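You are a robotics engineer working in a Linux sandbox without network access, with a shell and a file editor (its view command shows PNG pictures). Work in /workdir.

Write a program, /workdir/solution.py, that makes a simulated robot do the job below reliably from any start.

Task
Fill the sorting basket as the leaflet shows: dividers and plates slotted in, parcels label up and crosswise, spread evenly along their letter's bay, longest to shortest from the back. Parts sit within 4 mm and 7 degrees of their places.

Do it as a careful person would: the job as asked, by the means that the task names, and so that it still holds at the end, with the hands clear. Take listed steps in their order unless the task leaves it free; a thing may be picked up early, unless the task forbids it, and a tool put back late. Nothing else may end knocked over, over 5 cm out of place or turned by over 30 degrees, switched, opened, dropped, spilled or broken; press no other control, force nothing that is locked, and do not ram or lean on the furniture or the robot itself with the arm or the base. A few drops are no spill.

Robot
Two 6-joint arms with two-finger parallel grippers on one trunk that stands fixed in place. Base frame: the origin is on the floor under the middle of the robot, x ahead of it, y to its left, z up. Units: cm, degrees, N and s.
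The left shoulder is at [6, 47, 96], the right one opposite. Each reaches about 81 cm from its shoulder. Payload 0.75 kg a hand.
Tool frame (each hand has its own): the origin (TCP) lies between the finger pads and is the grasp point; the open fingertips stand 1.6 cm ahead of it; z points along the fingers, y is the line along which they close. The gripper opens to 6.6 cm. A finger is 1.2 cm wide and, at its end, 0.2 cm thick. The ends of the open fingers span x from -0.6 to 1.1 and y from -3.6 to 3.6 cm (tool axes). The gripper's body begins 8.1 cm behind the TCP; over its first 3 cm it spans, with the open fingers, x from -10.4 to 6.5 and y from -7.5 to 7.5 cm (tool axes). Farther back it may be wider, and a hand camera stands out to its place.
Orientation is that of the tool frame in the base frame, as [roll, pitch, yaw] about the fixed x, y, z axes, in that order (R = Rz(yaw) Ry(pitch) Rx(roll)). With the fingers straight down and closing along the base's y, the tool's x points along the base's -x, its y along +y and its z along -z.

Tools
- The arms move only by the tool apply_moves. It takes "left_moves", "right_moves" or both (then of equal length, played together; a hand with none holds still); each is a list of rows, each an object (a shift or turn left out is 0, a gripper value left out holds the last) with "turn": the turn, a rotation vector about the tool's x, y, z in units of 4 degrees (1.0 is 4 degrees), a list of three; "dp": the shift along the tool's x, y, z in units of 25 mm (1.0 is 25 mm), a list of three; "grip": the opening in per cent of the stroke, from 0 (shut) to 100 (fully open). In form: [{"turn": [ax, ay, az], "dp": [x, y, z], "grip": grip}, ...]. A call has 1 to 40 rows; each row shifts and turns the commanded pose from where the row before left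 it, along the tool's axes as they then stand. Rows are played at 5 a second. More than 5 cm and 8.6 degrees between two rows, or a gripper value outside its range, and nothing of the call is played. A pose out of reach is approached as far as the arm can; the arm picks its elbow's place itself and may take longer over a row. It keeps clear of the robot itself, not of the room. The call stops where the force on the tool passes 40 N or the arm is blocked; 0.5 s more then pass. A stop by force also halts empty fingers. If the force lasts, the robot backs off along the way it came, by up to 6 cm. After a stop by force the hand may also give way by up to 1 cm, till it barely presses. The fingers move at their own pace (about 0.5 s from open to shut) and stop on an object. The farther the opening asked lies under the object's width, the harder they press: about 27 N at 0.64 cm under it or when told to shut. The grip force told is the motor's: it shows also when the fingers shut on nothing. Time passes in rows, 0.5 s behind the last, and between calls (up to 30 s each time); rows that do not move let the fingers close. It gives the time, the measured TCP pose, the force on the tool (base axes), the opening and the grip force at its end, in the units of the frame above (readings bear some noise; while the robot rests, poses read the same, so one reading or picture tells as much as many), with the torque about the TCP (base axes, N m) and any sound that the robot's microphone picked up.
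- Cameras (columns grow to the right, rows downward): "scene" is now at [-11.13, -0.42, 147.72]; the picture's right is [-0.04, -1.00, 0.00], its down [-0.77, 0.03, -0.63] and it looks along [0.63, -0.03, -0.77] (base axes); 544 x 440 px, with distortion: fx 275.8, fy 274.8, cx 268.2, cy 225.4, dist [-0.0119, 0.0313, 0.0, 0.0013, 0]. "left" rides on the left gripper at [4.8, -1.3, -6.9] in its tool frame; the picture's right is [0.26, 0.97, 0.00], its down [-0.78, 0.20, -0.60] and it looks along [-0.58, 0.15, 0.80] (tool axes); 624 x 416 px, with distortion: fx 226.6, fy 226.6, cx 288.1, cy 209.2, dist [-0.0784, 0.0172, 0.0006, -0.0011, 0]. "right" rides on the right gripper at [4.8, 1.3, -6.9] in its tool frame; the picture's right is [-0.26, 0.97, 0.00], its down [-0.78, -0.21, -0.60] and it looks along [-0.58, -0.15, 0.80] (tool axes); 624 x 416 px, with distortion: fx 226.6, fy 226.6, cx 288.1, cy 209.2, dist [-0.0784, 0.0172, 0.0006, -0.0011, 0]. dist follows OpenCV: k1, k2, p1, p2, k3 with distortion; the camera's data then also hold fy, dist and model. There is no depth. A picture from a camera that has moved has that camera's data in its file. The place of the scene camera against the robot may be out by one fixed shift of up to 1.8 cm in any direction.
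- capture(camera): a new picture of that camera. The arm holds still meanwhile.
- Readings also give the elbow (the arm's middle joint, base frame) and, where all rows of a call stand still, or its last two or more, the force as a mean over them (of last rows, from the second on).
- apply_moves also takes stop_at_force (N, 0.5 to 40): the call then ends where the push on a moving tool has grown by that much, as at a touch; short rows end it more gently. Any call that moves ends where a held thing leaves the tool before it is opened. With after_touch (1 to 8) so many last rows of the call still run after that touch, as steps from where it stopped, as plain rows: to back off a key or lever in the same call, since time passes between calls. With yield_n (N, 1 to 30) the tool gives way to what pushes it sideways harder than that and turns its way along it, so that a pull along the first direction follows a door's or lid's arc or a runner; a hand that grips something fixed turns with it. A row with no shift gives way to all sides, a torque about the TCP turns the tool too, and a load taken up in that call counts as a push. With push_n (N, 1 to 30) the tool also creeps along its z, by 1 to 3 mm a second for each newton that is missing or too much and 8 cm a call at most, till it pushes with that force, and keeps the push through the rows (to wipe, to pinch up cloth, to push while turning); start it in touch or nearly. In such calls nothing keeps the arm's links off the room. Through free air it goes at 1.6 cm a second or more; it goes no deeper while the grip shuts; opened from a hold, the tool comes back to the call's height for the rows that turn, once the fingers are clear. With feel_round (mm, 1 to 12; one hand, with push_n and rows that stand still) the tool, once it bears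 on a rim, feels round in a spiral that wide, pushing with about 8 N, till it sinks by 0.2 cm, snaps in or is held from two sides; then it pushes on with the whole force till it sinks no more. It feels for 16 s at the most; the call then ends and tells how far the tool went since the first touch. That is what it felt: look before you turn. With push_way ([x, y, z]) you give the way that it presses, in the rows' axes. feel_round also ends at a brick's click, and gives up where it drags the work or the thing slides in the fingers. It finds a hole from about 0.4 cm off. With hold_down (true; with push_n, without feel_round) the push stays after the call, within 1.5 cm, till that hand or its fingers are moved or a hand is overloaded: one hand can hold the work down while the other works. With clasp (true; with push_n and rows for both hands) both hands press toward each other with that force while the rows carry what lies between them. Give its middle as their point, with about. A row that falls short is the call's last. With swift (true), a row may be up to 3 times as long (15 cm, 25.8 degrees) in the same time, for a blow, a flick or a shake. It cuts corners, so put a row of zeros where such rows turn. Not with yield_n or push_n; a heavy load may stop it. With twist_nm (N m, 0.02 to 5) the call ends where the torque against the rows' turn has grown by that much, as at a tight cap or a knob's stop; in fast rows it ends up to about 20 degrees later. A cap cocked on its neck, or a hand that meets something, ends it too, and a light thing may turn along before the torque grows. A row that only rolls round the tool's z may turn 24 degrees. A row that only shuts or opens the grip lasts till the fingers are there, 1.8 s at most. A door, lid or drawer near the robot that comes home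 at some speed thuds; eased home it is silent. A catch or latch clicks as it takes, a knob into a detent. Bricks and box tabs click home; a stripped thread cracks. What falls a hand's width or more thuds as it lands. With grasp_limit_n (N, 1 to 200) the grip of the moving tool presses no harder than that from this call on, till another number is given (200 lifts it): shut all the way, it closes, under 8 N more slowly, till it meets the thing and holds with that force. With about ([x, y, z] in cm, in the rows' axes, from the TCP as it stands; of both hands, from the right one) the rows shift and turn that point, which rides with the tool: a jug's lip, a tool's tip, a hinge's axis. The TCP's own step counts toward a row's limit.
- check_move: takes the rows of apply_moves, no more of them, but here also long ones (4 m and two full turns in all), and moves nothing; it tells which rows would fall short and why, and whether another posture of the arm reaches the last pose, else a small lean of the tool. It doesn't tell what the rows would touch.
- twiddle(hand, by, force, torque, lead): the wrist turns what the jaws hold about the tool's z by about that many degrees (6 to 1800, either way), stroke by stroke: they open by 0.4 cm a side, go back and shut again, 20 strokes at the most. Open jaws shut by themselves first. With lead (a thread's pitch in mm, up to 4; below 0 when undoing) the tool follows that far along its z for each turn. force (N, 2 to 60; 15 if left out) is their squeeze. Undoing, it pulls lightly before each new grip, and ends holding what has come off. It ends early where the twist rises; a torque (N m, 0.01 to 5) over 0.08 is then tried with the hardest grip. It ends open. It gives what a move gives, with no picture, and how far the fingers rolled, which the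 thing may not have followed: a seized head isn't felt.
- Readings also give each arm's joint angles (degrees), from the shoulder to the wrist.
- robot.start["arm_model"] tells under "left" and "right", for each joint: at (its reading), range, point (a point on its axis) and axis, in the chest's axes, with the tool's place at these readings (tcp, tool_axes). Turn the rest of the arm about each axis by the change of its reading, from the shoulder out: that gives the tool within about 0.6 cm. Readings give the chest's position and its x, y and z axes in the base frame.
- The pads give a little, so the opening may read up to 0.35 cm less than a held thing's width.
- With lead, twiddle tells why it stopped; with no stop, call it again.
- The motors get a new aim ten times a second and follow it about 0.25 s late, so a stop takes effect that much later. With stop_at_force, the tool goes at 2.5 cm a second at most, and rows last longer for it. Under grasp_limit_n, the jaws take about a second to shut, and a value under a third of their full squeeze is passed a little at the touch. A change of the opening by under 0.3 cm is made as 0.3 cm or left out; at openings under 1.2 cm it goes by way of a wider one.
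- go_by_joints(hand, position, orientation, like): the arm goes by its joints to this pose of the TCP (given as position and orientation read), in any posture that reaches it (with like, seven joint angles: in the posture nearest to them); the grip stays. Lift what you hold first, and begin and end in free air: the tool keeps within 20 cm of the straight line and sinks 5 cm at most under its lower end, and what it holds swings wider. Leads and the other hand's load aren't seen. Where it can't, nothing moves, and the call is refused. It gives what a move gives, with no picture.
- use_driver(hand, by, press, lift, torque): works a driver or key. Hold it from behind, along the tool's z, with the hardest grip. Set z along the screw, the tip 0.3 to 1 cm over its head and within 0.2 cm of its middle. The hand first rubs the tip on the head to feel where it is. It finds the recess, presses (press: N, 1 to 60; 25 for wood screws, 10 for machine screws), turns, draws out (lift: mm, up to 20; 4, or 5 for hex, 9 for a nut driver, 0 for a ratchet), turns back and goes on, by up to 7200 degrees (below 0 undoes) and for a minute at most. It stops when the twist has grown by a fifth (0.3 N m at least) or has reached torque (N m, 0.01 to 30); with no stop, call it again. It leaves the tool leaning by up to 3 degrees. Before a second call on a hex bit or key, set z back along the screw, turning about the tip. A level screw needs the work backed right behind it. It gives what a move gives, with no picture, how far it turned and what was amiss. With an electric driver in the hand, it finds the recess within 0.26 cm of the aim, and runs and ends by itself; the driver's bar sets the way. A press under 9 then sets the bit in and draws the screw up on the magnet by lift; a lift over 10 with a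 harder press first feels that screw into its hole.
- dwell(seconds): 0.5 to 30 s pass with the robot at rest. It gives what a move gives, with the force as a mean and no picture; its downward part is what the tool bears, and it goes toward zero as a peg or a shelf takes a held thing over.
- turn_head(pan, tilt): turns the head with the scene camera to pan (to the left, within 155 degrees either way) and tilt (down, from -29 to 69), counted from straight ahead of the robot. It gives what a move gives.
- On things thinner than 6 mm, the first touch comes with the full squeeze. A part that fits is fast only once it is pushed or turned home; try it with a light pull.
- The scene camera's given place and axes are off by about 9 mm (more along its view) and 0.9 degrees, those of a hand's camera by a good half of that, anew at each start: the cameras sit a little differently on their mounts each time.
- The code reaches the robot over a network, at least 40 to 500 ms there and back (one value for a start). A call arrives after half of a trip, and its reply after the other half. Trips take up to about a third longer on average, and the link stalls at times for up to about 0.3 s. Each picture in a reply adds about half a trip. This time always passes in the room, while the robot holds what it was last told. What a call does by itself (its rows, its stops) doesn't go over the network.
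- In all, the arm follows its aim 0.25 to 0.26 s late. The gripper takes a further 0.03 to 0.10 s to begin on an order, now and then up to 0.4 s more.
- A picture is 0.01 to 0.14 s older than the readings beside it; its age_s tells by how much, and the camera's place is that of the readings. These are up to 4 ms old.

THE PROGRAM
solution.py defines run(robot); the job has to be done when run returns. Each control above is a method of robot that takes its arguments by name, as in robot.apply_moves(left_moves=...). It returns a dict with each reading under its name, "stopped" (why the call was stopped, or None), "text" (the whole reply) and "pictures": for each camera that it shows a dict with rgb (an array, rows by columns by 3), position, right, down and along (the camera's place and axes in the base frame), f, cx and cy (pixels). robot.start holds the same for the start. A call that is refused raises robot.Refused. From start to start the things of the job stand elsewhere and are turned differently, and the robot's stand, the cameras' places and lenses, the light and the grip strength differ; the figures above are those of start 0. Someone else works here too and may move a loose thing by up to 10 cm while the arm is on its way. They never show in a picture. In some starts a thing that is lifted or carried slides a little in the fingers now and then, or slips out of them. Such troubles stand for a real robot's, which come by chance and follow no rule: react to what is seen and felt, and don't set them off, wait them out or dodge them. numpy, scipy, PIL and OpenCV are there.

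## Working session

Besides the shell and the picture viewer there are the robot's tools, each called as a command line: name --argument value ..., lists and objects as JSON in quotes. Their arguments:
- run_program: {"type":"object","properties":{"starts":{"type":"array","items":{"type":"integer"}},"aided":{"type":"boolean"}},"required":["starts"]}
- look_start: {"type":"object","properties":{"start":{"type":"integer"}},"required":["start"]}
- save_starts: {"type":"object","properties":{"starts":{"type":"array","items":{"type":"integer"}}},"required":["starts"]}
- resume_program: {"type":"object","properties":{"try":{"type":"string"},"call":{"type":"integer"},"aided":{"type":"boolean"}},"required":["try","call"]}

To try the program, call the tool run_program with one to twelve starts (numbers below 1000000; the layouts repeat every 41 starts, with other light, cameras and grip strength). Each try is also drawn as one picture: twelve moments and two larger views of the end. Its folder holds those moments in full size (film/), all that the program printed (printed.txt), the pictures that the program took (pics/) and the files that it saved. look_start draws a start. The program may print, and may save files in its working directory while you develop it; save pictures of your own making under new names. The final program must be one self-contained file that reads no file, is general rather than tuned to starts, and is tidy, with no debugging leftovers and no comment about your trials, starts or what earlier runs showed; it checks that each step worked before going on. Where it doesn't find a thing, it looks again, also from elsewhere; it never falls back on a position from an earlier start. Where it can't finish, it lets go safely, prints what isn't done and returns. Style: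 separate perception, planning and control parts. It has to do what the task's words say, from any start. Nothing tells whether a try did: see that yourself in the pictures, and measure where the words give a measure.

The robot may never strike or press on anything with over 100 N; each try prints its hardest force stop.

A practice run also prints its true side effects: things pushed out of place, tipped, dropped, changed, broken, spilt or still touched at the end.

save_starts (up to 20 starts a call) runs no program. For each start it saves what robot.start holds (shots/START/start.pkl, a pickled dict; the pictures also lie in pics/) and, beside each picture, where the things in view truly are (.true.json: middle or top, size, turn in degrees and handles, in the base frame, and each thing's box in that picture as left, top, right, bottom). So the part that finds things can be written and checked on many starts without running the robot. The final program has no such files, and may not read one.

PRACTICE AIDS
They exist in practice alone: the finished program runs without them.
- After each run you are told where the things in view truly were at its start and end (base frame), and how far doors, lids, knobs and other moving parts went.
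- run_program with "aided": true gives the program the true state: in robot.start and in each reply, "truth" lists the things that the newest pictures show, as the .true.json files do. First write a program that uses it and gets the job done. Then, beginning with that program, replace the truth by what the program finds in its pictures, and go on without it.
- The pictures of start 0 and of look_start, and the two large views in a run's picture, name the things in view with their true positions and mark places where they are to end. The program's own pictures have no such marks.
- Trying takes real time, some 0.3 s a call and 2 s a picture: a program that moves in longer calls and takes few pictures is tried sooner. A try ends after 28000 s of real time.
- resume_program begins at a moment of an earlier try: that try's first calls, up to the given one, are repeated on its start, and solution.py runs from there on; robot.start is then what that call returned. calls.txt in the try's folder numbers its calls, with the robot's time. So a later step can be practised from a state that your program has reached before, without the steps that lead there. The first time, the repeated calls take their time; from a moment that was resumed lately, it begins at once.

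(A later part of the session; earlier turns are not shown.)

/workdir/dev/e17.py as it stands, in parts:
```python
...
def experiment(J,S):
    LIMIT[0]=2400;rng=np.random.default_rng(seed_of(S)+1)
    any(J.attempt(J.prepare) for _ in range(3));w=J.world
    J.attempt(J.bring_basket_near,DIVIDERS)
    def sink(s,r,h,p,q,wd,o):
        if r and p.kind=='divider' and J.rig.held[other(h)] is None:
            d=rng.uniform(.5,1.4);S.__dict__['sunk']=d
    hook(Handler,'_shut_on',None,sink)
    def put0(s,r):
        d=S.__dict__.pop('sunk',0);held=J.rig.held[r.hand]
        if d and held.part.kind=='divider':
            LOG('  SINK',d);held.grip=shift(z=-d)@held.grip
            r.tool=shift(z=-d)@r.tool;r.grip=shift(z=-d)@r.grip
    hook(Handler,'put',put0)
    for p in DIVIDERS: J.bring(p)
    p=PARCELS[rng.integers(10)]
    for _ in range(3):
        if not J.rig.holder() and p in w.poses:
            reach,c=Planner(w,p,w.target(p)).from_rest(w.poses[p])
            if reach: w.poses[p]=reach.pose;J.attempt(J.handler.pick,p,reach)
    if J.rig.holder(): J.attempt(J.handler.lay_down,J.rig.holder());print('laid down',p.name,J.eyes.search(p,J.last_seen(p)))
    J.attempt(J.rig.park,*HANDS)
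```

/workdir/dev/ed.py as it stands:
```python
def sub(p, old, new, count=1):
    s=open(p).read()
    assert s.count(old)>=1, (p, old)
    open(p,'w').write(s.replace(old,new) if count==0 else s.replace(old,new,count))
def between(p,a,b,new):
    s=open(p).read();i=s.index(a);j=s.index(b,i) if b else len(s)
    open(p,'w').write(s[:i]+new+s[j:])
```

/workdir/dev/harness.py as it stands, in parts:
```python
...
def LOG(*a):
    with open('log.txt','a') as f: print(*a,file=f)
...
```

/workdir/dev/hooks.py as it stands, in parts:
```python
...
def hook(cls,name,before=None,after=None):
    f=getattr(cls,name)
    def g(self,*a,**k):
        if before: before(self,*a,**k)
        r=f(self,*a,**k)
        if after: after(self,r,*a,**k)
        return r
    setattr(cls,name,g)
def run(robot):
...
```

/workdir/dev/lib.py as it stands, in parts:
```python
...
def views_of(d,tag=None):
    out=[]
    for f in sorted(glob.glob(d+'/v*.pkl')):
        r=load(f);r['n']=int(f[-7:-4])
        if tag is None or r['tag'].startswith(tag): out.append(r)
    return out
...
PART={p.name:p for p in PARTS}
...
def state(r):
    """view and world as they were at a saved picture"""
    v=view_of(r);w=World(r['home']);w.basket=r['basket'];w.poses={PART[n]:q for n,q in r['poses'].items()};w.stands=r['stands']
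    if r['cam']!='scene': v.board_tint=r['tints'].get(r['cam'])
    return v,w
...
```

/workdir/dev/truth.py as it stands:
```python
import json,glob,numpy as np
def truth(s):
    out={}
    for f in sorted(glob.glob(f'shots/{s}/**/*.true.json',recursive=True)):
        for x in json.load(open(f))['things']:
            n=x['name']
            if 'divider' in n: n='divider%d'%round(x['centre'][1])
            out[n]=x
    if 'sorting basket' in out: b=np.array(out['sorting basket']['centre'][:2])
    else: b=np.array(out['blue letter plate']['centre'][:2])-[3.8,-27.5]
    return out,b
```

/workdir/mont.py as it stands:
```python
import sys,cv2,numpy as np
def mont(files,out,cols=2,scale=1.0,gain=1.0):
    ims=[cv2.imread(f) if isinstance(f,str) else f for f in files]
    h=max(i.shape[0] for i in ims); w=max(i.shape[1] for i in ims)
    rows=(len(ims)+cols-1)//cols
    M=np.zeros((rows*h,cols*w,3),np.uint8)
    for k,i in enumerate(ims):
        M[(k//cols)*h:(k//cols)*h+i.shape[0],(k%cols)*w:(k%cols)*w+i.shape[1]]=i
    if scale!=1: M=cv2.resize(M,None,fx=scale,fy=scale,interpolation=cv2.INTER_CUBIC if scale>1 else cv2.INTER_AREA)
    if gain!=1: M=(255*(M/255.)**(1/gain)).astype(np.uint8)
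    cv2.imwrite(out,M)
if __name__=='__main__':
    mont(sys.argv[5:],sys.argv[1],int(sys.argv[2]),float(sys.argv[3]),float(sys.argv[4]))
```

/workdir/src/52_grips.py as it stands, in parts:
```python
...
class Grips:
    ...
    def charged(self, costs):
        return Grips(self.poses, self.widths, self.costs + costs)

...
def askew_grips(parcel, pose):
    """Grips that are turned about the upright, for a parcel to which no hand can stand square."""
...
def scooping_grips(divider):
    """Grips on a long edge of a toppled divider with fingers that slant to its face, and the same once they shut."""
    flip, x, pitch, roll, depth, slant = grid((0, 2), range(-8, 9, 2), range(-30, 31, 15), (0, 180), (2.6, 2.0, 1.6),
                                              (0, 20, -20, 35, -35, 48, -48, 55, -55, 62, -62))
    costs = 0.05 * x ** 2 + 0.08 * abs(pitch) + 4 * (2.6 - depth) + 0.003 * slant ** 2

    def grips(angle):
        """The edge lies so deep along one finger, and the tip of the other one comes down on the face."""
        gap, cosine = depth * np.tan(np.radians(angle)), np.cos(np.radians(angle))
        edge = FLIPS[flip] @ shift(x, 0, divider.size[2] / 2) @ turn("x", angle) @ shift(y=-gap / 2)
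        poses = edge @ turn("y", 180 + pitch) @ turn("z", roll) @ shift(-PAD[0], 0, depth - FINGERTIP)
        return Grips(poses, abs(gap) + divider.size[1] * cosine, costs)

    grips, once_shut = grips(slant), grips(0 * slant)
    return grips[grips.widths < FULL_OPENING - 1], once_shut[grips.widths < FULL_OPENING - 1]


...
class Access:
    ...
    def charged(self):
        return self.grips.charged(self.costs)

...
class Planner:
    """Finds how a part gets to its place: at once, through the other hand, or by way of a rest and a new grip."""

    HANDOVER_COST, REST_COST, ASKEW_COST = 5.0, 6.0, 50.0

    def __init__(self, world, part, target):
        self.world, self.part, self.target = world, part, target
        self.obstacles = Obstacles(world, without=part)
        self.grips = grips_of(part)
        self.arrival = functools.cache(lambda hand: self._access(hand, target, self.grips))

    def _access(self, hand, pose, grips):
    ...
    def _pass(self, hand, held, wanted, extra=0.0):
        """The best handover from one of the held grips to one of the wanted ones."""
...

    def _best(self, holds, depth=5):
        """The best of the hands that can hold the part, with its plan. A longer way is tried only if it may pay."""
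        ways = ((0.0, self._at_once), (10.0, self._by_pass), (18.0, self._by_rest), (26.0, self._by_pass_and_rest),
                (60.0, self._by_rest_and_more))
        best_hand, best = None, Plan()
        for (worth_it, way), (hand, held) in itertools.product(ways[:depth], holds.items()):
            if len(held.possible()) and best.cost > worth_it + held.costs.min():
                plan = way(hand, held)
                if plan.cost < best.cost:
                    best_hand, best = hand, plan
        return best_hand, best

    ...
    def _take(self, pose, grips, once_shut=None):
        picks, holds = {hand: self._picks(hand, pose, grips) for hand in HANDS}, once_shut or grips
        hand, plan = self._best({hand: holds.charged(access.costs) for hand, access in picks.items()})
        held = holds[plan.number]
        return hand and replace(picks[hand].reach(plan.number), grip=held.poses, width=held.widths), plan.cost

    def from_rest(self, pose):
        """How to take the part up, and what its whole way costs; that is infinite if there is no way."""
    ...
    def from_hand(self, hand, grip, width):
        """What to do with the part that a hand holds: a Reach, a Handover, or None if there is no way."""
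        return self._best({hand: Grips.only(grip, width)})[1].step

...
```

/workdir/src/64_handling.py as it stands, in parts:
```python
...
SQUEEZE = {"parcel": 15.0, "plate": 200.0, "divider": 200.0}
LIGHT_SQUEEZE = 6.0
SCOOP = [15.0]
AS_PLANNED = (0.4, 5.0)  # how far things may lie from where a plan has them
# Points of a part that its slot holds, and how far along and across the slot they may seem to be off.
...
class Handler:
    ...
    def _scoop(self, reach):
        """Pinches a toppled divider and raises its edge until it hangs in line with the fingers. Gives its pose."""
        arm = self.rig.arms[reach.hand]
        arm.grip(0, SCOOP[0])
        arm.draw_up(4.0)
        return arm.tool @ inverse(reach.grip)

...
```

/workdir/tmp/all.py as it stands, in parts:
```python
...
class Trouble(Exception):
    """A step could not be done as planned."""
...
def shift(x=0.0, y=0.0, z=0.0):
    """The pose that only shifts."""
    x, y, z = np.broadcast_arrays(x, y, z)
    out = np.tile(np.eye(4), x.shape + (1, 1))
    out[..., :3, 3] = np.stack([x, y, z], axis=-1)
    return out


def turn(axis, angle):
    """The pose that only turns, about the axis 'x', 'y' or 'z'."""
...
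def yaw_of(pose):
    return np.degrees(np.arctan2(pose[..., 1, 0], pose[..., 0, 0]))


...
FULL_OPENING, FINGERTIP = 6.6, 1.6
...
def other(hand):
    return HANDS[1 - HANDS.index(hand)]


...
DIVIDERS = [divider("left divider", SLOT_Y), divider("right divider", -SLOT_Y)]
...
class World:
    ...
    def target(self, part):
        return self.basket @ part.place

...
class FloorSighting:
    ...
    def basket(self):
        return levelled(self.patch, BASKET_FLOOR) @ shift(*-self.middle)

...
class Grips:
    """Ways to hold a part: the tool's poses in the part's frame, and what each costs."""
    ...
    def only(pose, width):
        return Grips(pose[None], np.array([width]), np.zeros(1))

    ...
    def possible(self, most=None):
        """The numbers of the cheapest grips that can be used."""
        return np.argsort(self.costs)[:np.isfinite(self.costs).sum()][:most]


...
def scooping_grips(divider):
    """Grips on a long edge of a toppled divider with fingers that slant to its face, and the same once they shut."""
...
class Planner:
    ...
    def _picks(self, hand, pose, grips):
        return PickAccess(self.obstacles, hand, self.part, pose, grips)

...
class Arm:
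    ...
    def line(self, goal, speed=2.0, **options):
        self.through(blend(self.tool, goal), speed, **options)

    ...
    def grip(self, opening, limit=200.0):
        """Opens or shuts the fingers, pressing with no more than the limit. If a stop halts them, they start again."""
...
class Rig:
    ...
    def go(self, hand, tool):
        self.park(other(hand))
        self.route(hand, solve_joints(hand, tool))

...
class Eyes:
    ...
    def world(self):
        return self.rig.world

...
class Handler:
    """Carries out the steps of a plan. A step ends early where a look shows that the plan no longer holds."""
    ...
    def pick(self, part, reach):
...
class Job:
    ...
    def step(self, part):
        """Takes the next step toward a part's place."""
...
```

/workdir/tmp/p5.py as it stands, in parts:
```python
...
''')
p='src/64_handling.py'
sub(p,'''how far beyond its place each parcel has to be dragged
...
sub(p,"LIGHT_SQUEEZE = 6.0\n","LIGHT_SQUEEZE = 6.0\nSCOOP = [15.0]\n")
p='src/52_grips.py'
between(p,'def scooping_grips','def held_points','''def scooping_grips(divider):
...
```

```bash
cd /workdir && cat dev/ed.py && python3 - <<'E'
import sys;sys.path.insert(0,'dev')
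from ed import *
p='src/52_grips.py'
sub(p,'''    def grips(angle):
        """The edge lies''','''    def slanted(angle):
        """The edge lies''')
sub(p,'''    grips, once_shut = grips(slant), grips(0 * slant)
    return grips[grips.widths < FULL_OPENING - 1], once_shut[grips.widths < FULL_OPENING - 1]
''','''    narrow = slanted(slant).widths < FULL_OPENING - 1
    return slanted(slant)[narrow], slanted(0 * slant)[narrow]
''')
sub(p,'''    def _best(self, holds, depth=5):''','''    def _by_two_passes(self, hand, held):
        back = self._pass(other(hand), self.grips, self.arrival(hand).charged())
        return self._pass(hand, held, self.grips[[back.number]], back.cost)

    def _best(self, holds, depth=None):''')
sub(p,'''                (60.0, self._by_rest_and_more))''','''                (60.0, self._by_rest_and_more), (100.0, self._by_two_passes))''')
p='src/64_handling.py'
sub(p,'''LIGHT_SQUEEZE = 6.0
SCOOP = [15.0]
''','''LIGHT_SQUEEZE, SCOOP_SQUEEZE = 6.0, 15.0
''')
sub(p,'SCOOP[0]','SCOOP_SQUEEZE')
E
cat > tmp/fd8.py <<'E'
from lib import *
R=views_of('runs/045_start18');r=R[-1]
v,w=state(r);part=PART['right divider'];q=w.poses[part];print(w.basket[:3,3])
P=Planner(w,part,w.target(part));t0=time.time()
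reach,cost=P.from_rest(q);print(cost,time.time()-t0,reach and reach.grip)
s=P.from_hand('right',reach.grip,reach.width);print(s,time.time()-t0)
s2=P.from_hand('left',s.grip,s.width);print(s2,time.time()-t0)
print(P.from_hand('right',s2.grip,s2.width))
E
PYTHONPATH=dev:$PYTHONPATH python3 tmp/fd8.py
```

```text
def sub(p, old, new, count=1):
    s=open(p).read()
    assert s.count(old)>=1, (p, old)
    open(p,'w').write(s.replace(old,new) if count==0 else s.replace(old,new,count))
def between(p,a,b,new):
    s=open(p).read();i=s.index(a);j=s.index(b,i) if b else len(s)
    open(p,'w').write(s[:i]+new+s[j:])
[40.28 -3.06 76.2 ]
inf 0.9567945003509521 NoneTraceback (most recent call last):
  File "/workdir/tmp/fd8.py", line 6, in <module>
    s=P.from_hand('right',reach.grip,reach.width);print(s,time.time()-t0)
                          ^^^^^^^^^^
AttributeError: 'NoneType' object has no attribute 'grip'
```

```bash
cd /workdir && cat > tmp/fd9.py <<'E'
from lib import *
R=views_of('runs/045_start18');r=R[-1]
v,w=state(r);part=PART['right divider'];q=w.poses[part]
P=Planner(w,part,w.target(part));g,sq=scooping_grips(part)
a=P._picks('right',q,g);held=sq.charged(a.costs)
print(len(P.grips.costs),np.unique(P.grips.poses[P.grips.possible(250)][:,:3,3].round(0),axis=0))
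back=P._pass('left',P.grips,P.arrival('right').charged());print(back.cost,back.step and (P.grips.poses[back.number],back.step.grip))
f=P._pass('right',held,P.grips);print(f.cost,f.step and (held.poses[f.number],f.step.grip))
if f.step: print(P._pass('left',Grips.only(f.step.grip,f.step.width),P.arrival('right').charged()).cost)
E
PYTHONPATH=dev:$PYTHONPATH python3 tmp/fd9.py
```

```text
256 [[-9. -0.  1.]
 [-9. -0.  2.]
 [-9.  0.  3.]
 [-8.  0.  1.]
 [-8. -0.  3.]
 [-7.  0.  2.]
 [-7.  0.  3.]
 [-6.  0.  1.]
 [-6. -0.  3.]
 [-5. -0.  2.]
 [-5. -0.  3.]
 [-4. -0.  1.]
 [-4. -0.  3.]
 [-3. -0.  2.]
 [-3. -0.  3.]
 [-2.  0.  1.]
 [-2.  0.  3.]
 [-1. -0.  2.]
 [-1.  0.  3.]
 [-0.  0.  1.]
 [ 0. -0.  3.]
 [ 1.  0.  2.]
 [ 1.  0.  3.]
 [ 2. -0.  1.]
 [ 2. -0.  3.]
 [ 3.  0.  2.]
 [ 3.  0.  3.]
 [ 4.  0.  1.]
 [ 4. -0.  3.]
 [ 5.  0.  2.]
 [ 5. -0.  3.]
 [ 6. -0.  1.]
 [ 6.  0.  3.]
 [ 7. -0.  2.]
 [ 7. -0.  3.]
 [ 8.  0.  1.]
 [ 8.  0.  3.]
 [ 9.  0.  1.]
 [ 9.  0.  2.]
 [ 9. -0.  3.]]
6.34291756250034 (array([[ 0.98,  0.  , -0.17, -1.99],
       [ 0.  ,  1.  ,  0.  ,  0.  ],
       [ 0.17,  0.  ,  0.98,  0.99],
       [ 0.  ,  0.  ,  0.  ,  1.  ]]), array([[ 1.  ,  0.  ,  0.  ,  1.85],
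       [ 0.  , -1.  ,  0.  , -0.  ],
       [ 0.  ,  0.  , -1.  ,  2.8 ],
       [ 0.  ,  0.  ,  0.  ,  1.  ]]))
8.404871159384854 (array([[ 1.  ,  0.  ,  0.  , -0.15],
       [-0.  ,  1.  ,  0.  , -0.  ],
       [-0.  , -0.  ,  1.  , -2.9 ],
       [ 0.  ,  0.  ,  0.  ,  1.  ]]), array([[-0.87,  0.  ,  0.5 , -0.32],
       [ 0.  ,  1.  ,  0.  ,  0.  ],
       [-0.5 ,  0.  , -0.87,  2.75],
       [ 0.  ,  0.  ,  0.  ,  1.  ]]))
inf
```

```bash
cd /workdir && python3 - <<'E'
import sys;sys.path.insert(0,'dev')
from ed import *
p='src/52_grips.py'
between(p,'    def _by_two_passes','    def _best(','''    def _by_two_passes(self, hand, held):
        """The other hand holds the part from the side while this one changes its grip."""
        sideways = self.grips[abs(self.grips.poses[:, :3, 2] @ held.poses[np.argmin(held.costs), :3, 2]) < 0.4]
        back = self._pass(other(hand), sideways, self.arrival(hand).charged())
        return self._pass(hand, held, sideways[[back.number]], back.cost)

''')
E
PYTHONPATH=dev:$PYTHONPATH python3 tmp/fd8.py
```

```text
[40.28 -3.06 76.2 ]
15.685061365391014 1.2210216522216797 [[ 1.    0.    0.   -0.15]
 [-0.    1.    0.   -0.  ]
 [-0.   -0.    1.   -2.9 ]
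 [ 0.    0.    0.    1.  ]]
Handover(hand='left', pose=array([[ -0.25,   0.87,  -0.43,  33.28],
       [  0.43,   0.5 ,   0.75,   0.  ],
       [  0.87,   0.  ,  -0.5 , 101.  ],
       [  0.  ,   0.  ,   0.  ,   1.  ]]), grip=array([[-0.34,  0.  , -0.94,  6.9 ],
       [ 0.  ,  1.  ,  0.  ,  0.  ],
       [ 0.94,  0.  , -0.34,  2.07],
       [ 0.  ,  0.  ,  0.  ,  1.  ]]), width=np.float64(0.4)) 1.4155685901641846
Handover(hand='right', pose=array([[  0.43,  -0.87,  -0.25,  33.28],
       [  0.75,   0.5 ,  -0.43,   0.  ],
       [  0.5 ,   0.  ,   0.87, 101.  ],
       [  0.  ,   0.  ,   0.  ,   1.  ]]), grip=array([[-1.  ,  0.  ,  0.  ,  0.15],
       [ 0.  ,  1.  ,  0.  ,  0.  ],
       [-0.  ,  0.  , -1.  ,  2.8 ],
       [ 0.  ,  0.  ,  0.  ,  1.  ]]), width=np.float64(0.4)) 1.4802742004394531
Reach(hand='right', pose=array([[ 1.  ,  0.01,  0.  , 40.25],
       [-0.01,  1.  ,  0.  , -8.63],
       [ 0.  ,  0.  ,  1.  , 80.1 ],
       [ 0.  ,  0.  ,  0.  ,  1.  ]]), grip=array([[-1.  ,  0.  ,  0.  ,  0.15],
       [ 0.  ,  1.  ,  0.  ,  0.  ],
       [-0.  ,  0.  , -1.  ,  2.8 ],
       [ 0.  ,  0.  ,  0.  ,  1.  ]]), width=np.float64(0.4), tool=array([[-1.  ,  0.01,  0.  , 40.4 ],
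       [ 0.01,  1.  , -0.  , -8.63],
       [-0.  ,  0.  , -1.  , 82.9 ],
       [ 0.  ,  0.  ,  0.  ,  1.  ]]), opening=np.float64(2.4), lift=np.float64(12.700001525878903))
```

```bash
cd /workdir && python3 - <<'E'
import sys;sys.path.insert(0,'dev')
from ed import *
p='src/52_grips.py'
sub(p,'ASKEW_COST','LAST_RESORT_COST',0)
sub(p,'sideways[[back.number]], back.cost)','sideways[[back.number]], back.cost + self.LAST_RESORT_COST)')
sub(p,'''        return (reach, cost) if reach else self._take(pose, askew_grips(self.part, pose).charged(self.LAST_RESORT_COST))
''','''        if reach:
            return reach, cost
        return self._take(pose, askew_grips(self.part, pose).charged(self.LAST_RESORT_COST))
''')
E
cat dev/e10.py dev/e20.py dev/mk.sh; cat dev/harness.py; grep -n "def best_working_place" -A22 src/54_basket_plans.py
```

```text
def experiment(J,S): J.run()

def arm_drops(J,S,offsets):
    rig=J.rig;pick=Handler.pick
    def dropping(self,part,reach):
        pick(self,part,reach)
        arm=rig.arms[reach.hand]
        if offsets.get(part) and rig.held[reach.hand]:
            dx,dy,dz=offsets[part].pop(0)
            arm.line(shift(dx,dy,dz)@arm.tool,2.5)
            arm.grip(arm.opening+.4);LOG('  DROPPED',part.name,'%.1f %.1f'%(dx,dy))
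            arm.line(shift(z=1)@arm.tool,1.5)
            raise Trouble('dropped on purpose')
    Handler.pick=dropping
def seed_of(S): return int(abs(S.start['left_position'][0])*1000+abs(S.start['right_position'][1])*77)
def divs(S): return [(t['centre'],t['yaw'],t['tilt'],t['foot_top_z']) for t in S.last.get('truth',[]) if 'divider' in t['name']]
def experiment(J,S):
    LIMIT[0]=1800;rng=np.random.default_rng(seed_of(S)+2)
    any(J.attempt(J.prepare) for _ in range(3));w=J.world
    J.attempt(J.bring_basket_near,DIVIDERS)
    def search(s,part,near):
        S.tag='search '+part.name;r=s._find_at(part,near) or s._find_at(part,near+[0,-5,0])
        q=w.poses.get(part);LOG('  FOUND',r and (q[:3,3],'yaw %.0f tilt %.0f'%(yaw_of(q),np.degrees(np.arccos(q[2,2])))),divs(S),'G',S.G[:2,3]);return r
    Eyes.search=search
    def scooped(s,r,reach):
        S.tag='scooped';J.eyes.picture(reach.hand);a=J.rig.arms[reach.hand]
        LOG('  SCOOPED',a.opening,r[:3,3],'tilt %.0f'%np.degrees(np.arccos(r[2,2])),divs(S),'call',S.calls)
    hook(Handler,'_scoop',lambda s,r:LOG('  scoop call',S.calls),scooped)
    hook(Eyes,'check_grip',None,lambda s,r,*a,**k:LOG('     ',divs(S)))
    arm_drops(J,S,{p:[(rng.uniform(-2,1),rng.uniform(.5,4),rng.uniform(0,1.5))] for p in DIVIDERS})
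    for _ in range(2):
        for p in DIVIDERS:
            if not J.is_done(p): J.bring(p);print(p.name,J.is_done(p))
    J.attempt(J.rig.park,*HANDS)
#!/bin/bash
cd /workdir; cat src/*.py dev/harness.py dev/aid.py dev/hooks.py dev/$1.py > solution.py; python3 -m py_compile solution.py

# ---- dev harness
import pickle, time, traceback
np.set_printoptions(precision=2,suppress=True,linewidth=220)
T0=time.time();LIMIT=[4200]
def LOG(*a):
    with open('log.txt','a') as f: print(*a,file=f)
DOWN=np.diag([-1.,1,-1,1])
class Spy:
    """records every picture with the truth"""
    def __init__(s,robot): s.r=robot;s.start=robot.start;s.n=0;s.truth={};s.note('',robot.start);s.calls=0;s.tag='';s.rig=None;s.t=0
    def note(s,cam,r):
        for t in r.get('truth',[]):
            k=t['name']
            if 'divider' in k:
                old=[q for q in s.truth if 'divider' in q]
                k=min(old,key=lambda q:np.linalg.norm(np.subtract(s.truth[q]['centre'],t['centre']))) if len(old)==2 else 'divider%d'%len(old)
            s.truth[k]=t
    def __getattr__(s,k):
        f=getattr(s.r,k)
        if k=='Refused': return f
        def g(**a):
            if time.time()-T0>LIMIT[0]: LIMIT[0]=1e9;raise TimeoutError('dev limit')
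            s.calls+=1;r=f(**a);s.t=r.get('time_s',s.t)
            if r.get('stopped'): LOG('  STOP',s.calls,r['stopped'])
            if k=='apply_moves':
                s.reply=r
                odd=[l for l in r['text'].split('\n') if not l.startswith(('left_','right_','time_s','chest','head'))]
                with open('trace.txt','a') as t: print(s.calls,'%.1f'%s.t,s.tag,{q:len(v) if isinstance(v,list) else v for q,v in a.items()},odd,file=t)
            if k=='capture':
                cam=a['camera'];s.note(cam,r);s.last=r;rig=s.rig;d=dict(pic=r['pictures'][cam],cam=cam,truth=r.get('truth'),tag=s.tag,call=s.calls)
                if rig is not None and rig.world is not None:
                    w=rig.world
                    d.update(opening={h:rig.arms[h].opening for h in HANDS},tools={h:rig.arms[h].tool for h in HANDS},errors={h:m.errors for h,m in rig.calibration.models.items()},told_mount={h:m.told_mount for h,m in rig.calibration.models.items()},basket=w.basket,home=w.home,
                        poses={p.name:q for p,q in w.poses.items()},stands=list(w.stands),tints=dict(s.eyes.tints),held={h:v and (v.part.name,v.grip,v.width) for h,v in rig.held.items()})
                pickle.dump(d,open('v%03d.pkl'%s.n,'wb'));s.n+=1
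            return r
        return g
29:def best_working_place(world, part):
30-    """The basket's place at which a part is most easily brought into it, with the cost of that."""
31-    best = np.inf, world.basket
32-    for place in working_places(world, part.kind):
33-        trial = world.with_basket(place)
34-        planner, pose = Planner(trial, part, trial.target(part)), trial.poses[part]
35-        cost = 0.0 if planner.drag_from(pose) else planner.from_rest(pose)[1]
36-        best = min(best, (cost + 0.3 * difference(place, world.basket)[0], place), key=lambda option: option[0])
37-    return best
38-
39-
40-def rim_grip(hand, start, goal):
41-    """A hand's pose in the basket frame for pinching its own half of the front rim at both poses of the basket."""
42-    y, lean, roll = grid((13.0, 10.0), range(-40, 41, 10), (90, -90))
43-    grips = shift(RIM_PINCH[0], SIDE[hand] * y, RIM_PINCH[1]) @ turn("x", 180 + lean) @ turn("z", roll) @ shift(*-PAD)
44-    tools, back = blend(start, goal, 4.0)[:, None] @ grips, shift(z=-RIM_BACK)
45-    tools = np.concatenate([[start @ grips @ back, start @ grips], tools, tools[-1:] @ back])
46-    costs = joint_cost(solve_joints(hand, np.swapaxes(tools, 0, 1))) + 0.03 * abs(lean) - 0.2 * y
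47-    costs[(apply(grips, BODY_POINTS[hand])[..., 1] * SIDE[hand]).min(axis=1) < 1.8] = np.inf
48-    if not np.isfinite(costs.min()):
49-        raise Trouble(f"the basket's rim is out of the {hand} hand's reach")
50-    return grips[np.argmin(costs)]
51-
```

```bash
cd /workdir && cat > dev/e22.py <<'E'

def seed_of(S): return int(abs(S.start['left_position'][0])*1000+abs(S.start['right_position'][1])*77)
def divs(S): return [(t['centre'],t['yaw'],t['tilt'],t['foot_top_z']) for t in S.last.get('truth',[]) if 'divider' in t['name'] and t['centre'][2]!=80.1]
def experiment(J,S):
    rng=np.random.default_rng(seed_of(S)+3);rig=J.rig;pick=Handler.pick;left=[DIVIDERS[1]]
    def dropping(self,part,reach):
        pick(self,part,reach)
        if part in left and rig.held[reach.hand]:
            left.remove(part);arm=rig.arms[reach.hand];home=reach.pose
            rig.go(reach.hand,shift(home[0,3]+rng.uniform(-2,1),home[1,3]+rng.uniform(.7,4.5),93.5)@turn('y',180))
            arm.grip(arm.opening+.4);LOG('DROPPED')
            arm.line(shift(z=1)@arm.tool,1.5)
            raise Trouble('dropped on purpose')
    Handler.pick=dropping
    def found(s,r,part,near):
        q=J.world.poses.get(part);LOG('  FOUND',part.name,r and (q[:3,3]-np.r_[S.G[:2,3],0],'yaw %.0f tilt %.0f'%(yaw_of(q),np.degrees(np.arccos(q[2,2])))),divs(S))
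    hook(Eyes,'search',None,found)
    J.run()
E
cat dev/hooks.py | head -70; dev/mk.sh e22; cp -r src src_046
```

```text
# ---- dev: logging hooks
_run=run
def hook(cls,name,before=None,after=None):
    f=getattr(cls,name)
    def g(self,*a,**k):
        if before: before(self,*a,**k)
        r=f(self,*a,**k)
        if after: after(self,r,*a,**k)
        return r
    setattr(cls,name,g)
def run(robot):
    S=Spy(robot);J=Job(S);S.rig=rig=J.rig;S.G=None;S.eyes=J.eyes
    def tag(t): S.tag=t
    def stamp(): return 't=%.0f real %.0f call %d v%d'%(S.t,time.time()-T0,S.calls,S.n)
    def rel(p): w=rig.world;return to_vector(inverse(w.target(p))@w.poses[p])[[0,1,2,5]] if p in w.poses else None
    def terr(p,pose):
        if S.G is None or not S.truth: return ''
        return truth_error(S,p,pose)
    def found(s,r):
        if 'sorting basket' in S.truth: S.b0=S.truth['sorting basket']['centre'][:2];S.G=gauge(rig.world.home,S.b0)
        LOG('home',rig.world.home[:2,3],yaw_of(rig.world.home),stamp())
    if 'sorting basket' in S.truth: S.b0=S.truth['sorting basket']['centre'][:2]
    hook(Eyes,'find_basket',lambda s:tag('cal'),found)
    def surveyed(s,r):
        w=rig.world;LOG('survey',stamp(),'missing',[p.name for p in s.missing()],'leaflet',w.leaflet_side)
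        if S.G is not None:
            for p,q in w.poses.items():
                t=truth_for(S,p,q)
                if t and np.linalg.norm((S.G@true_pose(t)-q)[:3,3])>.35: LOG('   ',p.name,truth_error(S,p,q,False))
    hook(Eyes,'survey',lambda s:tag('survey'),surveyed)
    hook(Eyes,'search',lambda s,p,n:(tag('search '+p.name),LOG('  SEARCH',p.name,n,stamp())),lambda s,r,p,n:LOG('  SEARCHED',r and to_vector(rig.world.poses[p]),r and terr(p,rig.world.poses[p]),stamp()))
    def c0(s,p,h): tag('confirm '+p.name);S.old=rig.world.poses[p]
    hook(Eyes,'confirm',c0,lambda s,r,p,h:LOG('  v%d confirm'%(S.n-1),*(('moved %.2f %.0f'%difference(S.old,rig.world.poses[p]),terr(p,rig.world.poses[p])) if p in rig.world.poses else ('GONE',))))
    def g0(s,h,looker=None): tag(('offer ' if looker not in (None,h) else 'grip ')+rig.held[h].part.name);S.old=rig.held[h].grip
    hook(Eyes,'check_grip',g0,lambda s,r,h,looker=None:LOG('  v%d %s'%(S.n-1,'offer' if looker not in (None,h) else 'grip'),'unseen' if S.old is rig.held[h].grip else 'moved %.2f %.0f'%difference(inverse(S.old),inverse(rig.held[h].grip)),terr(rig.held[h].part,rig.arms[h].tool@inverse(rig.held[h].grip))))
    def m0(s,p,v=None): tag('result '+p.name);S.n0=S.n
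    hook(Eyes,'measure',m0,lambda s,r,p,v=None:LOG('  v%d RESULT'%(S.n-1),p.name,'+%d'%(S.n-S.n0),rel(p),terr(p,rig.world.poses[p]) if p in rig.world.poses else ''))
    def t0(s,v=None,**k): S.oldb=rig.world.basket
    def t1(s,r,v,**k):
        d=to_vector(inverse(S.oldb)@rig.world.basket)[[0,1,5]]
        if not r or abs(d[:2]).max()>.15 or S.tag=='slide': LOG('    basket',d if r else 'unseen', rig.world.basket[:2,3]-rig.world.home[:2,3],'%.2f'%yaw_of(inverse(rig.world.home)@rig.world.basket))
    hook(Eyes,'track_basket',t0,t1)
    def t2(s,r): LOG('    both',to_vector(inverse(S.oldb)@rig.world.basket)[[0,1,5]],'at',to_vector(inverse(rig.world.home)@rig.world.basket)[[0,1,5]],'lead',[((tool_pose(h,a.command)-tool_pose(h,a.at_ease))[:3,3]).round(1).tolist() for h,a in rig.arms.items()],[round(a.opening,2) for a in rig.arms.values()])
    hook(Eyes,'track_basket_by_both',t0,t2)
    hook(Handler,'drag',lambda s,p,r:LOG(' drag',describe(r)))
    hook(Eyes,'relocate_basket',lambda s:(tag('relocate'),LOG('  RELOCATE',stamp())))
    hook(Handler,'pick',lambda s,p,r:LOG(' pick',describe(r)))
    hook(Handler,'put',lambda s,r:LOG(' put',describe(r)))
    hook(Handler,'hand_over',lambda s,g,r:LOG(' pass',describe(r)))
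    hook(Handler,'_shut_on',None,lambda s,r,h,p,q,w,o:(not r or abs(w-rig.arms[h].opening)>.3) and LOG('  SHUT' if r else '  MISS',w,rig.arms[h].opening))
    hook(Handler,'slide_basket',lambda s,g,t:(tag('slide'),LOG('slide to',g[:2,3]-rig.world.home[:2,3],stamp())))
    hook(SlotSearch,'failed_at',lambda s,f:LOG('  peck failed',to_vector(f)))
    hook(Arm,'sinks',None,lambda s,r,P,lag:LOG('    sinks',len(P),bool(r),(s.tool-P[-1])[:3,3],'F',np.array(S.reply[s.hand+'_wrist_force']),'w',s.opening))
    hook(Arm,'draw_up',lambda s,h:setattr(S,'c0',S.calls),lambda s,r,h:(S.calls-S.c0>h/1.0+1.5 or not r) and LOG('  DRAW_UP',r,S.calls-S.c0,'calls'))
    hook(Handler,'lay_down',lambda s,h:LOG(' LAY DOWN',stamp()))
    hook(Handler,'_insert',lambda s,r,e,*a:LOG('  tilt',e.tilt))
    def ins(s,r,h,looker,seat): LOG('  seated' if r else '  NOT SEATED',to_vector(inverse(seat)@rig.arms[h].tool@inverse(rig.held[h].final_grip)),looker)
    hook(Handler,'_is_seated',None,ins)
    hook(Eyes,'watch',None,lambda s,r,h:r or LOG('  NO WATCH'))
    def traced(robot,commands,_play=play,**o):
        try: _play(robot,commands,**o)
        finally:
            with open('trace.txt','a') as t:
                for a,c in commands.items():
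                    e=to_vector(tool_pose(a.hand,a.reading))[:3]-to_vector(tool_pose(a.hand,np.array(c[-1])-a.reading+a.at_ease*0+a.reading+a.slack.predict(a.reading)))[:3]
                    print('   ',a.hand,'cmd',np.array(c[-1]).round(1),'read-cmd',(a.reading-c[-1]).round(1),'lag',e,'F',np.array(S.reply[a.hand+'_wrist_force']),'J',S.reply[a.hand+'_joint angles'],file=t)
    globals()['play']=traced
    hook(Job,'bring',lambda s,p:LOG(p.name,stamp()))
    hook(Job,'review',lambda s:LOG('review',stamp()))
```

run_program --starts '[18,100,91,85,84,95]' --aided true

```text
start 18: the program ran to its end; ended at 1659 s after 711 calls; force stops 0; side effects: none; picture: runs/046_start18/film.png
truly, at the start (base frame, cm): basket divider middle [50.0, -40.0, 79.7], turned -90.0 degrees; basket divider middle [50.0, -45.2, 79.7], turned -90.0 degrees; blue letter plate middle [55.0, -31.5, 78.5], turned -90.0 degrees; green letter plate middle [64.0, -31.5, 78.5], turned -90.0 degrees; yellow letter plate middle [59.5, -31.5, 78.5], turned -90.0 degrees; thick parcel middle [54.0, 33.5, 77.8], turned -84.0 degrees; flat parcel middle [45.5, -32.0, 76.7], turned -98.0 degrees; roll parcel middle [38.5, 23.1, 77.0], turned 70.0 degrees; tiny parcel middle [63.0, 22.0, 76.7], turned -100.0 degrees; long parcel middle [36.5, 33.5, 77.3], turned -95.0 degrees; short parcel middle [54.2, 22.8, 77.1], turned -86.0 degrees; slim parcel middle [46.0, 37.4, 76.8], turned -101.0 degrees; wide parcel middle [36.5, -32.0, 77.1], turned -83.0 degrees; square parcel middle [45.3, 23.5, 77.4], turned -94.0 degrees; stubby parcel middle [64.1, 29.8, 77.2], turned -65.0 degrees; right drawer of the table middle [49.8, -34.0, 65.5], slid to 0.0 (shut 0.0, open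 31.0)
truly, at the end (base frame, cm): basket divider middle [51.0, 1.6, 80.1], turned -90.0 degrees; basket divider middle [51.1, -9.7, 80.1], turned -90.0 degrees; blue letter plate middle [66.3, 7.1, 89.8], turned -90.0 degrees; green letter plate middle [66.2, -4.0, 89.8], turned -90.0 degrees; yellow letter plate middle [66.2, -15.3, 89.8], turned -90.0 degrees; thick parcel middle [59.7, 7.2, 78.2], turned -88.0 degrees; flat parcel middle [52.9, 6.9, 77.1], turned -90.0 degrees; roll parcel middle [46.9, 6.9, 77.4], turned -90.0 degrees; tiny parcel middle [41.7, 7.2, 77.1], turned -90.0 degrees; long parcel middle [59.2, -4.0, 77.7], turned -91.0 degrees; short parcel middle [51.2, -4.1, 77.5], turned -91.0 degrees; slim parcel middle [43.1, -4.1, 77.2], turned -89.0 degrees; wide parcel middle [59.2, -15.2, 77.5], turned -89.0 degrees; square parcel middle [51.1, -15.3, 77.8], turned -90.0 degrees; stubby parcel middle [43.1, -15.3, 77.6], turned -90.0 degrees
truly, parts that move: right drawer of the table slides from 0 (shut) to 310 (open) mm: 0 at the start, 0 to 0 on the way, 0 at the end; left drawer of the table slides from 0 (shut) to 310 (open) mm: 0 at the start, 0 to 0 on the way, 0 at the end
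trouble: dropped on purpose
trouble: a move was stopped: stopped in row 5 (right hand): the held thing left the tool; the commanded pose is now the measured one
The basket is filled as the leaflet shows.

start 100: the program ran to its end; ended at 1483 s after 748 calls; force stops 0; side effects: none; picture: runs/046_start100/film.png
truly, at the start (base frame, cm): basket divider middle [50.0, -40.0, 79.7], turned -90.0 degrees; basket divider middle [50.0, -45.2, 79.7], turned -90.0 degrees; blue letter plate middle [55.0, -31.5, 78.5], turned -90.0 degrees; green letter plate middle [64.0, -31.5, 78.5], turned -90.0 degrees; yellow letter plate middle [59.5, -31.5, 78.5], turned -90.0 degrees; thick parcel middle [54.0, 33.5, 77.8], turned -84.0 degrees; flat parcel middle [45.5, -32.0, 76.7], turned -98.0 degrees; roll parcel middle [38.5, 23.1, 77.0], turned 70.0 degrees; tiny parcel middle [63.0, 22.0, 76.7], turned -100.0 degrees; long parcel middle [36.5, 33.5, 77.3], turned -95.0 degrees; short parcel middle [54.2, 22.8, 77.1], turned -86.0 degrees; slim parcel middle [46.0, 37.4, 76.8], turned -101.0 degrees; wide parcel middle [36.5, -32.0, 77.1], turned -83.0 degrees; square parcel middle [45.3, 23.5, 77.4], turned -94.0 degrees; stubby parcel middle [64.1, 29.8, 77.2], turned -65.0 degrees; sorting basket middle [51.2, -4.0, 82.2], turned -90.0 degrees
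truly, at the end (base frame, cm): basket divider middle [50.9, 1.5, 80.1], turned -90.0 degrees; basket divider middle [50.9, -9.6, 80.1], turned -90.0 degrees; blue letter plate middle [66.2, 7.1, 89.8], turned -90.0 degrees; green letter plate middle [66.2, -4.1, 89.8], turned -90.0 degrees; yellow letter plate middle [66.2, -15.3, 89.8], turned -90.0 degrees; thick parcel middle [59.5, 7.0, 78.2], turned -90.0 degrees; flat parcel middle [52.8, 7.2, 77.1], turned -89.0 degrees; roll parcel middle [46.7, 7.0, 77.4], turned -90.0 degrees; tiny parcel middle [41.5, 7.1, 77.1], turned -90.0 degrees; long parcel middle [59.0, -3.9, 77.7], turned -91.0 degrees; short parcel middle [51.0, -4.1, 77.5], turned -90.0 degrees; slim parcel middle [43.2, -4.0, 77.2], turned -89.0 degrees; wide parcel middle [58.9, -15.2, 77.5], turned -90.0 degrees; square parcel middle [50.9, -15.3, 77.8], turned -89.0 degrees; stubby parcel middle [43.0, -15.2, 77.6], turned -90.0 degrees
truly, parts that move: right drawer of the table slides from 0 (shut) to 310 (open) mm: 0 at the start, 0 to 0 on the way, 0 at the end; left drawer of the table slides from 0 (shut) to 310 (open) mm: 0 at the start, 0 to 0 on the way, 0 at the end
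trouble: dropped on purpose
trouble: a move was stopped: stopped in row 8 (right hand): the held thing left the tool; the commanded pose is now the measured one
The basket is filled as the leaflet shows.

start 91: the program ran to its end; ended at 1391 s after 762 calls; force stops 0; side effects: none; picture: runs/046_start91/film.png
truly, at the start (base frame, cm): basket divider middle [50.0, -30.0, 79.7], turned -90.0 degrees; basket divider middle [50.0, -35.2, 79.7], turned -90.0 degrees; blue letter plate middle [55.0, -21.5, 78.5], turned -90.0 degrees; green letter plate middle [64.0, -21.5, 78.5], turned -90.0 degrees; yellow letter plate middle [59.5, -21.5, 78.5], turned -90.0 degrees; thick parcel middle [54.0, 43.5, 77.8], turned -84.0 degrees; flat parcel middle [45.5, -22.0, 76.7], turned -98.0 degrees; roll parcel middle [36.5, 32.5, 77.0], turned -78.0 degrees; tiny parcel middle [59.7, 34.6, 76.7], turned 94.0 degrees; long parcel middle [36.5, 43.5, 77.3], turned -95.0 degrees; short parcel middle [54.2, 32.8, 77.1], turned -86.0 degrees; slim parcel middle [44.8, 47.9, 76.8], turned 42.0 degrees; wide parcel middle [36.5, -22.0, 77.1], turned -83.0 degrees; square parcel middle [45.3, 33.5, 77.4], turned -94.0 degrees; stubby parcel middle [66.1, 32.7, 77.2], turned 89.0 degrees; sorting basket middle [51.2, 6.0, 82.2], turned -90.0 degrees
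truly, at the end (base frame, cm): basket divider middle [51.1, 11.6, 80.1], turned -90.0 degrees; basket divider middle [51.2, 0.3, 80.1], turned -90.0 degrees; blue letter plate middle [66.3, 17.2, 89.9], turned -90.0 degrees; green letter plate middle [66.4, 6.0, 89.9], turned -90.0 degrees; yellow letter plate middle [66.4, -5.2, 89.9], turned -90.0 degrees; thick parcel middle [60.0, 17.3, 78.2], turned -87.0 degrees; flat parcel middle [53.0, 17.2, 77.1], turned -89.0 degrees; roll parcel middle [46.8, 17.1, 77.4], turned -90.0 degrees; tiny parcel middle [41.7, 17.2, 77.1], turned -90.0 degrees; long parcel middle [59.4, 5.8, 77.7], turned -92.0 degrees; short parcel middle [51.2, 5.9, 77.5], turned -90.0 degrees; slim parcel middle [43.3, 6.0, 77.2], turned -91.0 degrees; wide parcel middle [59.3, -5.3, 77.5], turned -90.0 degrees; square parcel middle [51.2, -5.2, 77.8], turned -89.0 degrees; stubby parcel middle [43.4, -5.3, 77.6], turned -89.0 degrees
truly, parts that move: right drawer of the table slides from 0 (shut) to 310 (open) mm: 0 at the start, 0 to 0 on the way, 0 at the end; left drawer of the table slides from 0 (shut) to 310 (open) mm: 0 at the start, 0 to 0 on the way, 0 at the end
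trouble: dropped on purpose
The basket is filled as the leaflet shows.

start 85: the program ran to its end; ended at 1654 s after 878 calls; force stops 0; side effects: none; picture: runs/046_start85/film.png
truly, at the start (base frame, cm): basket divider middle [55.0, -35.0, 79.7], turned -90.0 degrees; basket divider middle [55.0, -40.2, 79.7], turned -90.0 degrees; blue letter plate middle [60.0, -26.5, 78.5], turned -90.0 degrees; green letter plate middle [69.0, -26.5, 78.5], turned -90.0 degrees; yellow letter plate middle [64.5, -26.5, 78.5], turned -90.0 degrees; thick parcel middle [59.4, 39.4, 77.8], turned -18.0 degrees; flat parcel middle [50.5, -27.0, 76.7], turned -98.0 degrees; roll parcel middle [41.5, 27.5, 77.0], turned -78.0 degrees; tiny parcel middle [68.0, 27.0, 76.7], turned -100.0 degrees; long parcel middle [41.5, 38.5, 77.3], turned -95.0 degrees; short parcel middle [60.8, 28.1, 77.1], turned -72.0 degrees; slim parcel middle [50.2, 39.5, 76.8], turned -104.0 degrees; wide parcel middle [41.5, -27.0, 77.1], turned -83.0 degrees; square parcel middle [50.3, 28.5, 77.4], turned -94.0 degrees; stubby parcel middle [68.2, 39.0, 77.2], turned -75.0 degrees; sorting basket middle [56.2, 1.0, 82.2], turned -90.0 degrees
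truly, at the end (base frame, cm): basket divider middle [56.2, 6.6, 80.1], turned -90.0 degrees; basket divider middle [56.1, -4.6, 80.1], turned -90.0 degrees; blue letter plate middle [71.2, 12.2, 89.8], turned -90.0 degrees; green letter plate middle [71.2, 1.1, 89.8], turned -90.0 degrees; yellow letter plate middle [71.2, -10.1, 89.8], turned -90.0 degrees; thick parcel middle [65.0, 12.0, 78.2], turned -90.0 degrees; flat parcel middle [57.9, 12.3, 77.1], turned -90.0 degrees; roll parcel middle [51.9, 12.1, 77.4], turned -90.0 degrees; tiny parcel middle [46.6, 12.3, 77.1], turned -91.0 degrees; long parcel middle [64.1, 1.0, 77.7], turned -90.0 degrees; short parcel middle [56.2, 1.1, 77.5], turned -90.0 degrees; slim parcel middle [48.2, 1.1, 77.2], turned -89.0 degrees; wide parcel middle [64.2, -10.1, 77.5], turned -90.0 degrees; square parcel middle [56.0, -10.1, 77.8], turned -89.0 degrees; stubby parcel middle [47.9, -10.3, 77.6], turned -88.0 degrees
truly, parts that move: right drawer of the table slides from 0 (shut) to 310 (open) mm: 0 at the start, 0 to 0 on the way, 0 at the end; left drawer of the table slides from 0 (shut) to 310 (open) mm: 0 at the start, 0 to 0 on the way, 0 at the end
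trouble: dropped on purpose
The basket is filled as the leaflet shows.

start 84: the program ran to its end; ended at 1479 s after 758 calls; force stops 0; side effects: none; picture: runs/046_start84/film.png
truly, at the start (base frame, cm): basket divider middle [45.0, -30.0, 79.7], turned -90.0 degrees; basket divider middle [45.0, -35.2, 79.7], turned -90.0 degrees; blue letter plate middle [50.0, -21.5, 78.5], turned -90.0 degrees; green letter plate middle [59.0, -21.5, 78.5], turned -90.0 degrees; yellow letter plate middle [54.5, -21.5, 78.5], turned -90.0 degrees; thick parcel middle [47.8, 45.1, 77.8], turned 35.0 degrees; flat parcel middle [40.5, -22.0, 76.7], turned -98.0 degrees; roll parcel middle [33.4, 32.7, 77.0], turned -101.0 degrees; tiny parcel middle [56.6, 35.9, 76.7], turned -123.0 degrees; long parcel middle [31.5, 43.5, 77.3], turned -95.0 degrees; short parcel middle [49.2, 32.8, 77.1], turned -86.0 degrees; slim parcel middle [39.5, 42.7, 76.8], turned -89.0 degrees; wide parcel middle [31.5, -22.0, 77.1], turned -83.0 degrees; square parcel middle [40.3, 33.5, 77.4], turned -94.0 degrees; stubby parcel middle [58.2, 44.0, 77.2], turned -75.0 degrees; sorting basket middle [46.2, 6.0, 82.2], turned -90.0 degrees
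truly, at the end (base frame, cm): basket divider middle [46.5, 11.6, 80.1], turned -90.0 degrees; basket divider middle [46.1, 0.5, 80.1], turned -90.0 degrees; blue letter plate middle [61.4, 17.2, 89.8], turned -90.0 degrees; green letter plate middle [61.5, 6.0, 89.8], turned -90.0 degrees; yellow letter plate middle [61.5, -5.1, 89.8], turned -90.0 degrees; thick parcel middle [54.9, 17.4, 78.2], turned -90.0 degrees; flat parcel middle [40.5, -22.0, 76.7], turned -98.0 degrees; roll parcel middle [42.1, 17.0, 77.4], turned -90.0 degrees; tiny parcel middle [36.7, 17.1, 77.1], turned -89.0 degrees; long parcel middle [54.4, 6.0, 77.7], turned -89.0 degrees; short parcel middle [46.3, 6.0, 77.5], turned -90.0 degrees; slim parcel middle [38.4, 6.1, 77.2], turned -89.0 degrees; wide parcel middle [54.3, -5.2, 77.5], turned -90.0 degrees; square parcel middle [46.2, -5.2, 77.8], turned -89.0 degrees; stubby parcel middle [38.3, -5.3, 77.6], turned -90.0 degrees
truly, parts that move: right drawer of the table slides from 0 (shut) to 310 (open) mm: 0 at the start, 0 to 0 on the way, 0 at the end; left drawer of the table slides from 0 (shut) to 310 (open) mm: 0 at the start, 0 to 0 on the way, 0 at the end
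trouble: dropped on purpose
no way to bring the flat parcel to its place
trouble: a move was stopped: stopped in row 7 (left hand): the held thing left the tool; the commanded pose is now the measured one
no way to bring the flat parcel to its place
no way to bring the flat parcel to its place
no way to bring the flat parcel to its place
no way to bring the flat parcel to its place
no way to bring the flat parcel to its place
Not in place: flat parcel.

start 95: the program ran to its end; ended at 1384 s after 711 calls; force stops 0; side effects: none; picture: runs/046_start95/film.png
truly, at the start (base frame, cm): basket divider middle [45.0, -30.0, 79.7], turned -90.0 degrees; basket divider middle [45.0, -35.2, 79.7], turned -90.0 degrees; blue letter plate middle [50.0, -21.5, 78.5], turned -90.0 degrees; green letter plate middle [59.0, -21.5, 78.5], turned -90.0 degrees; yellow letter plate middle [54.5, -21.5, 78.5], turned -90.0 degrees; thick parcel middle [47.5, 47.7, 77.8], turned -98.0 degrees; flat parcel middle [40.5, -22.0, 76.7], turned -98.0 degrees; roll parcel middle [31.5, 32.5, 77.0], turned -78.0 degrees; tiny parcel middle [57.0, 36.1, 76.7], turned 2.0 degrees; long parcel middle [31.5, 43.5, 77.3], turned -95.0 degrees; short parcel middle [49.2, 32.8, 77.1], turned -86.0 degrees; slim parcel middle [38.7, 43.2, 76.8], turned 89.0 degrees; wide parcel middle [31.5, -22.0, 77.1], turned -83.0 degrees; square parcel middle [40.3, 33.5, 77.4], turned -94.0 degrees; stubby parcel middle [58.6, 45.2, 77.2], turned -145.0 degrees; sorting basket middle [46.2, 6.0, 82.2], turned -90.0 degrees
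truly, at the end (base frame, cm): basket divider middle [46.2, 11.6, 80.1], turned -90.0 degrees; basket divider middle [45.9, 0.4, 80.1], turned -90.0 degrees; blue letter plate middle [61.2, 17.3, 89.8], turned -90.0 degrees; green letter plate middle [61.2, 6.1, 89.8], turned -90.0 degrees; yellow letter plate middle [61.2, -5.1, 89.8], turned -90.0 degrees; thick parcel middle [54.8, 17.2, 78.2], turned -90.0 degrees; flat parcel middle [47.8, 17.2, 77.1], turned -89.0 degrees; roll parcel middle [41.8, 17.2, 77.4], turned -90.0 degrees; tiny parcel middle [36.7, 17.4, 77.1], turned -90.0 degrees; long parcel middle [53.9, 6.1, 77.7], turned -90.0 degrees; short parcel middle [46.0, 6.0, 77.5], turned -90.0 degrees; slim parcel middle [38.3, 6.0, 77.2], turned -90.0 degrees; wide parcel middle [54.1, -5.0, 77.5], turned -88.0 degrees; square parcel middle [46.0, -5.2, 77.8], turned -88.0 degrees; stubby parcel middle [38.0, -5.0, 77.6], turned -89.0 degrees
truly, parts that move: right drawer of the table slides from 0 (shut) to 310 (open) mm: 0 at the start, 0 to 0 on the way, 0 at the end; left drawer of the table slides from 0 (shut) to 310 (open) mm: 0 at the start, 0 to 0 on the way, 0 at the end
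trouble: dropped on purpose
trouble: a move was stopped: stopped in row 7 (left hand): the held thing left the tool; the commanded pose is now the measured one
The basket is filled as the leaflet shows.
```

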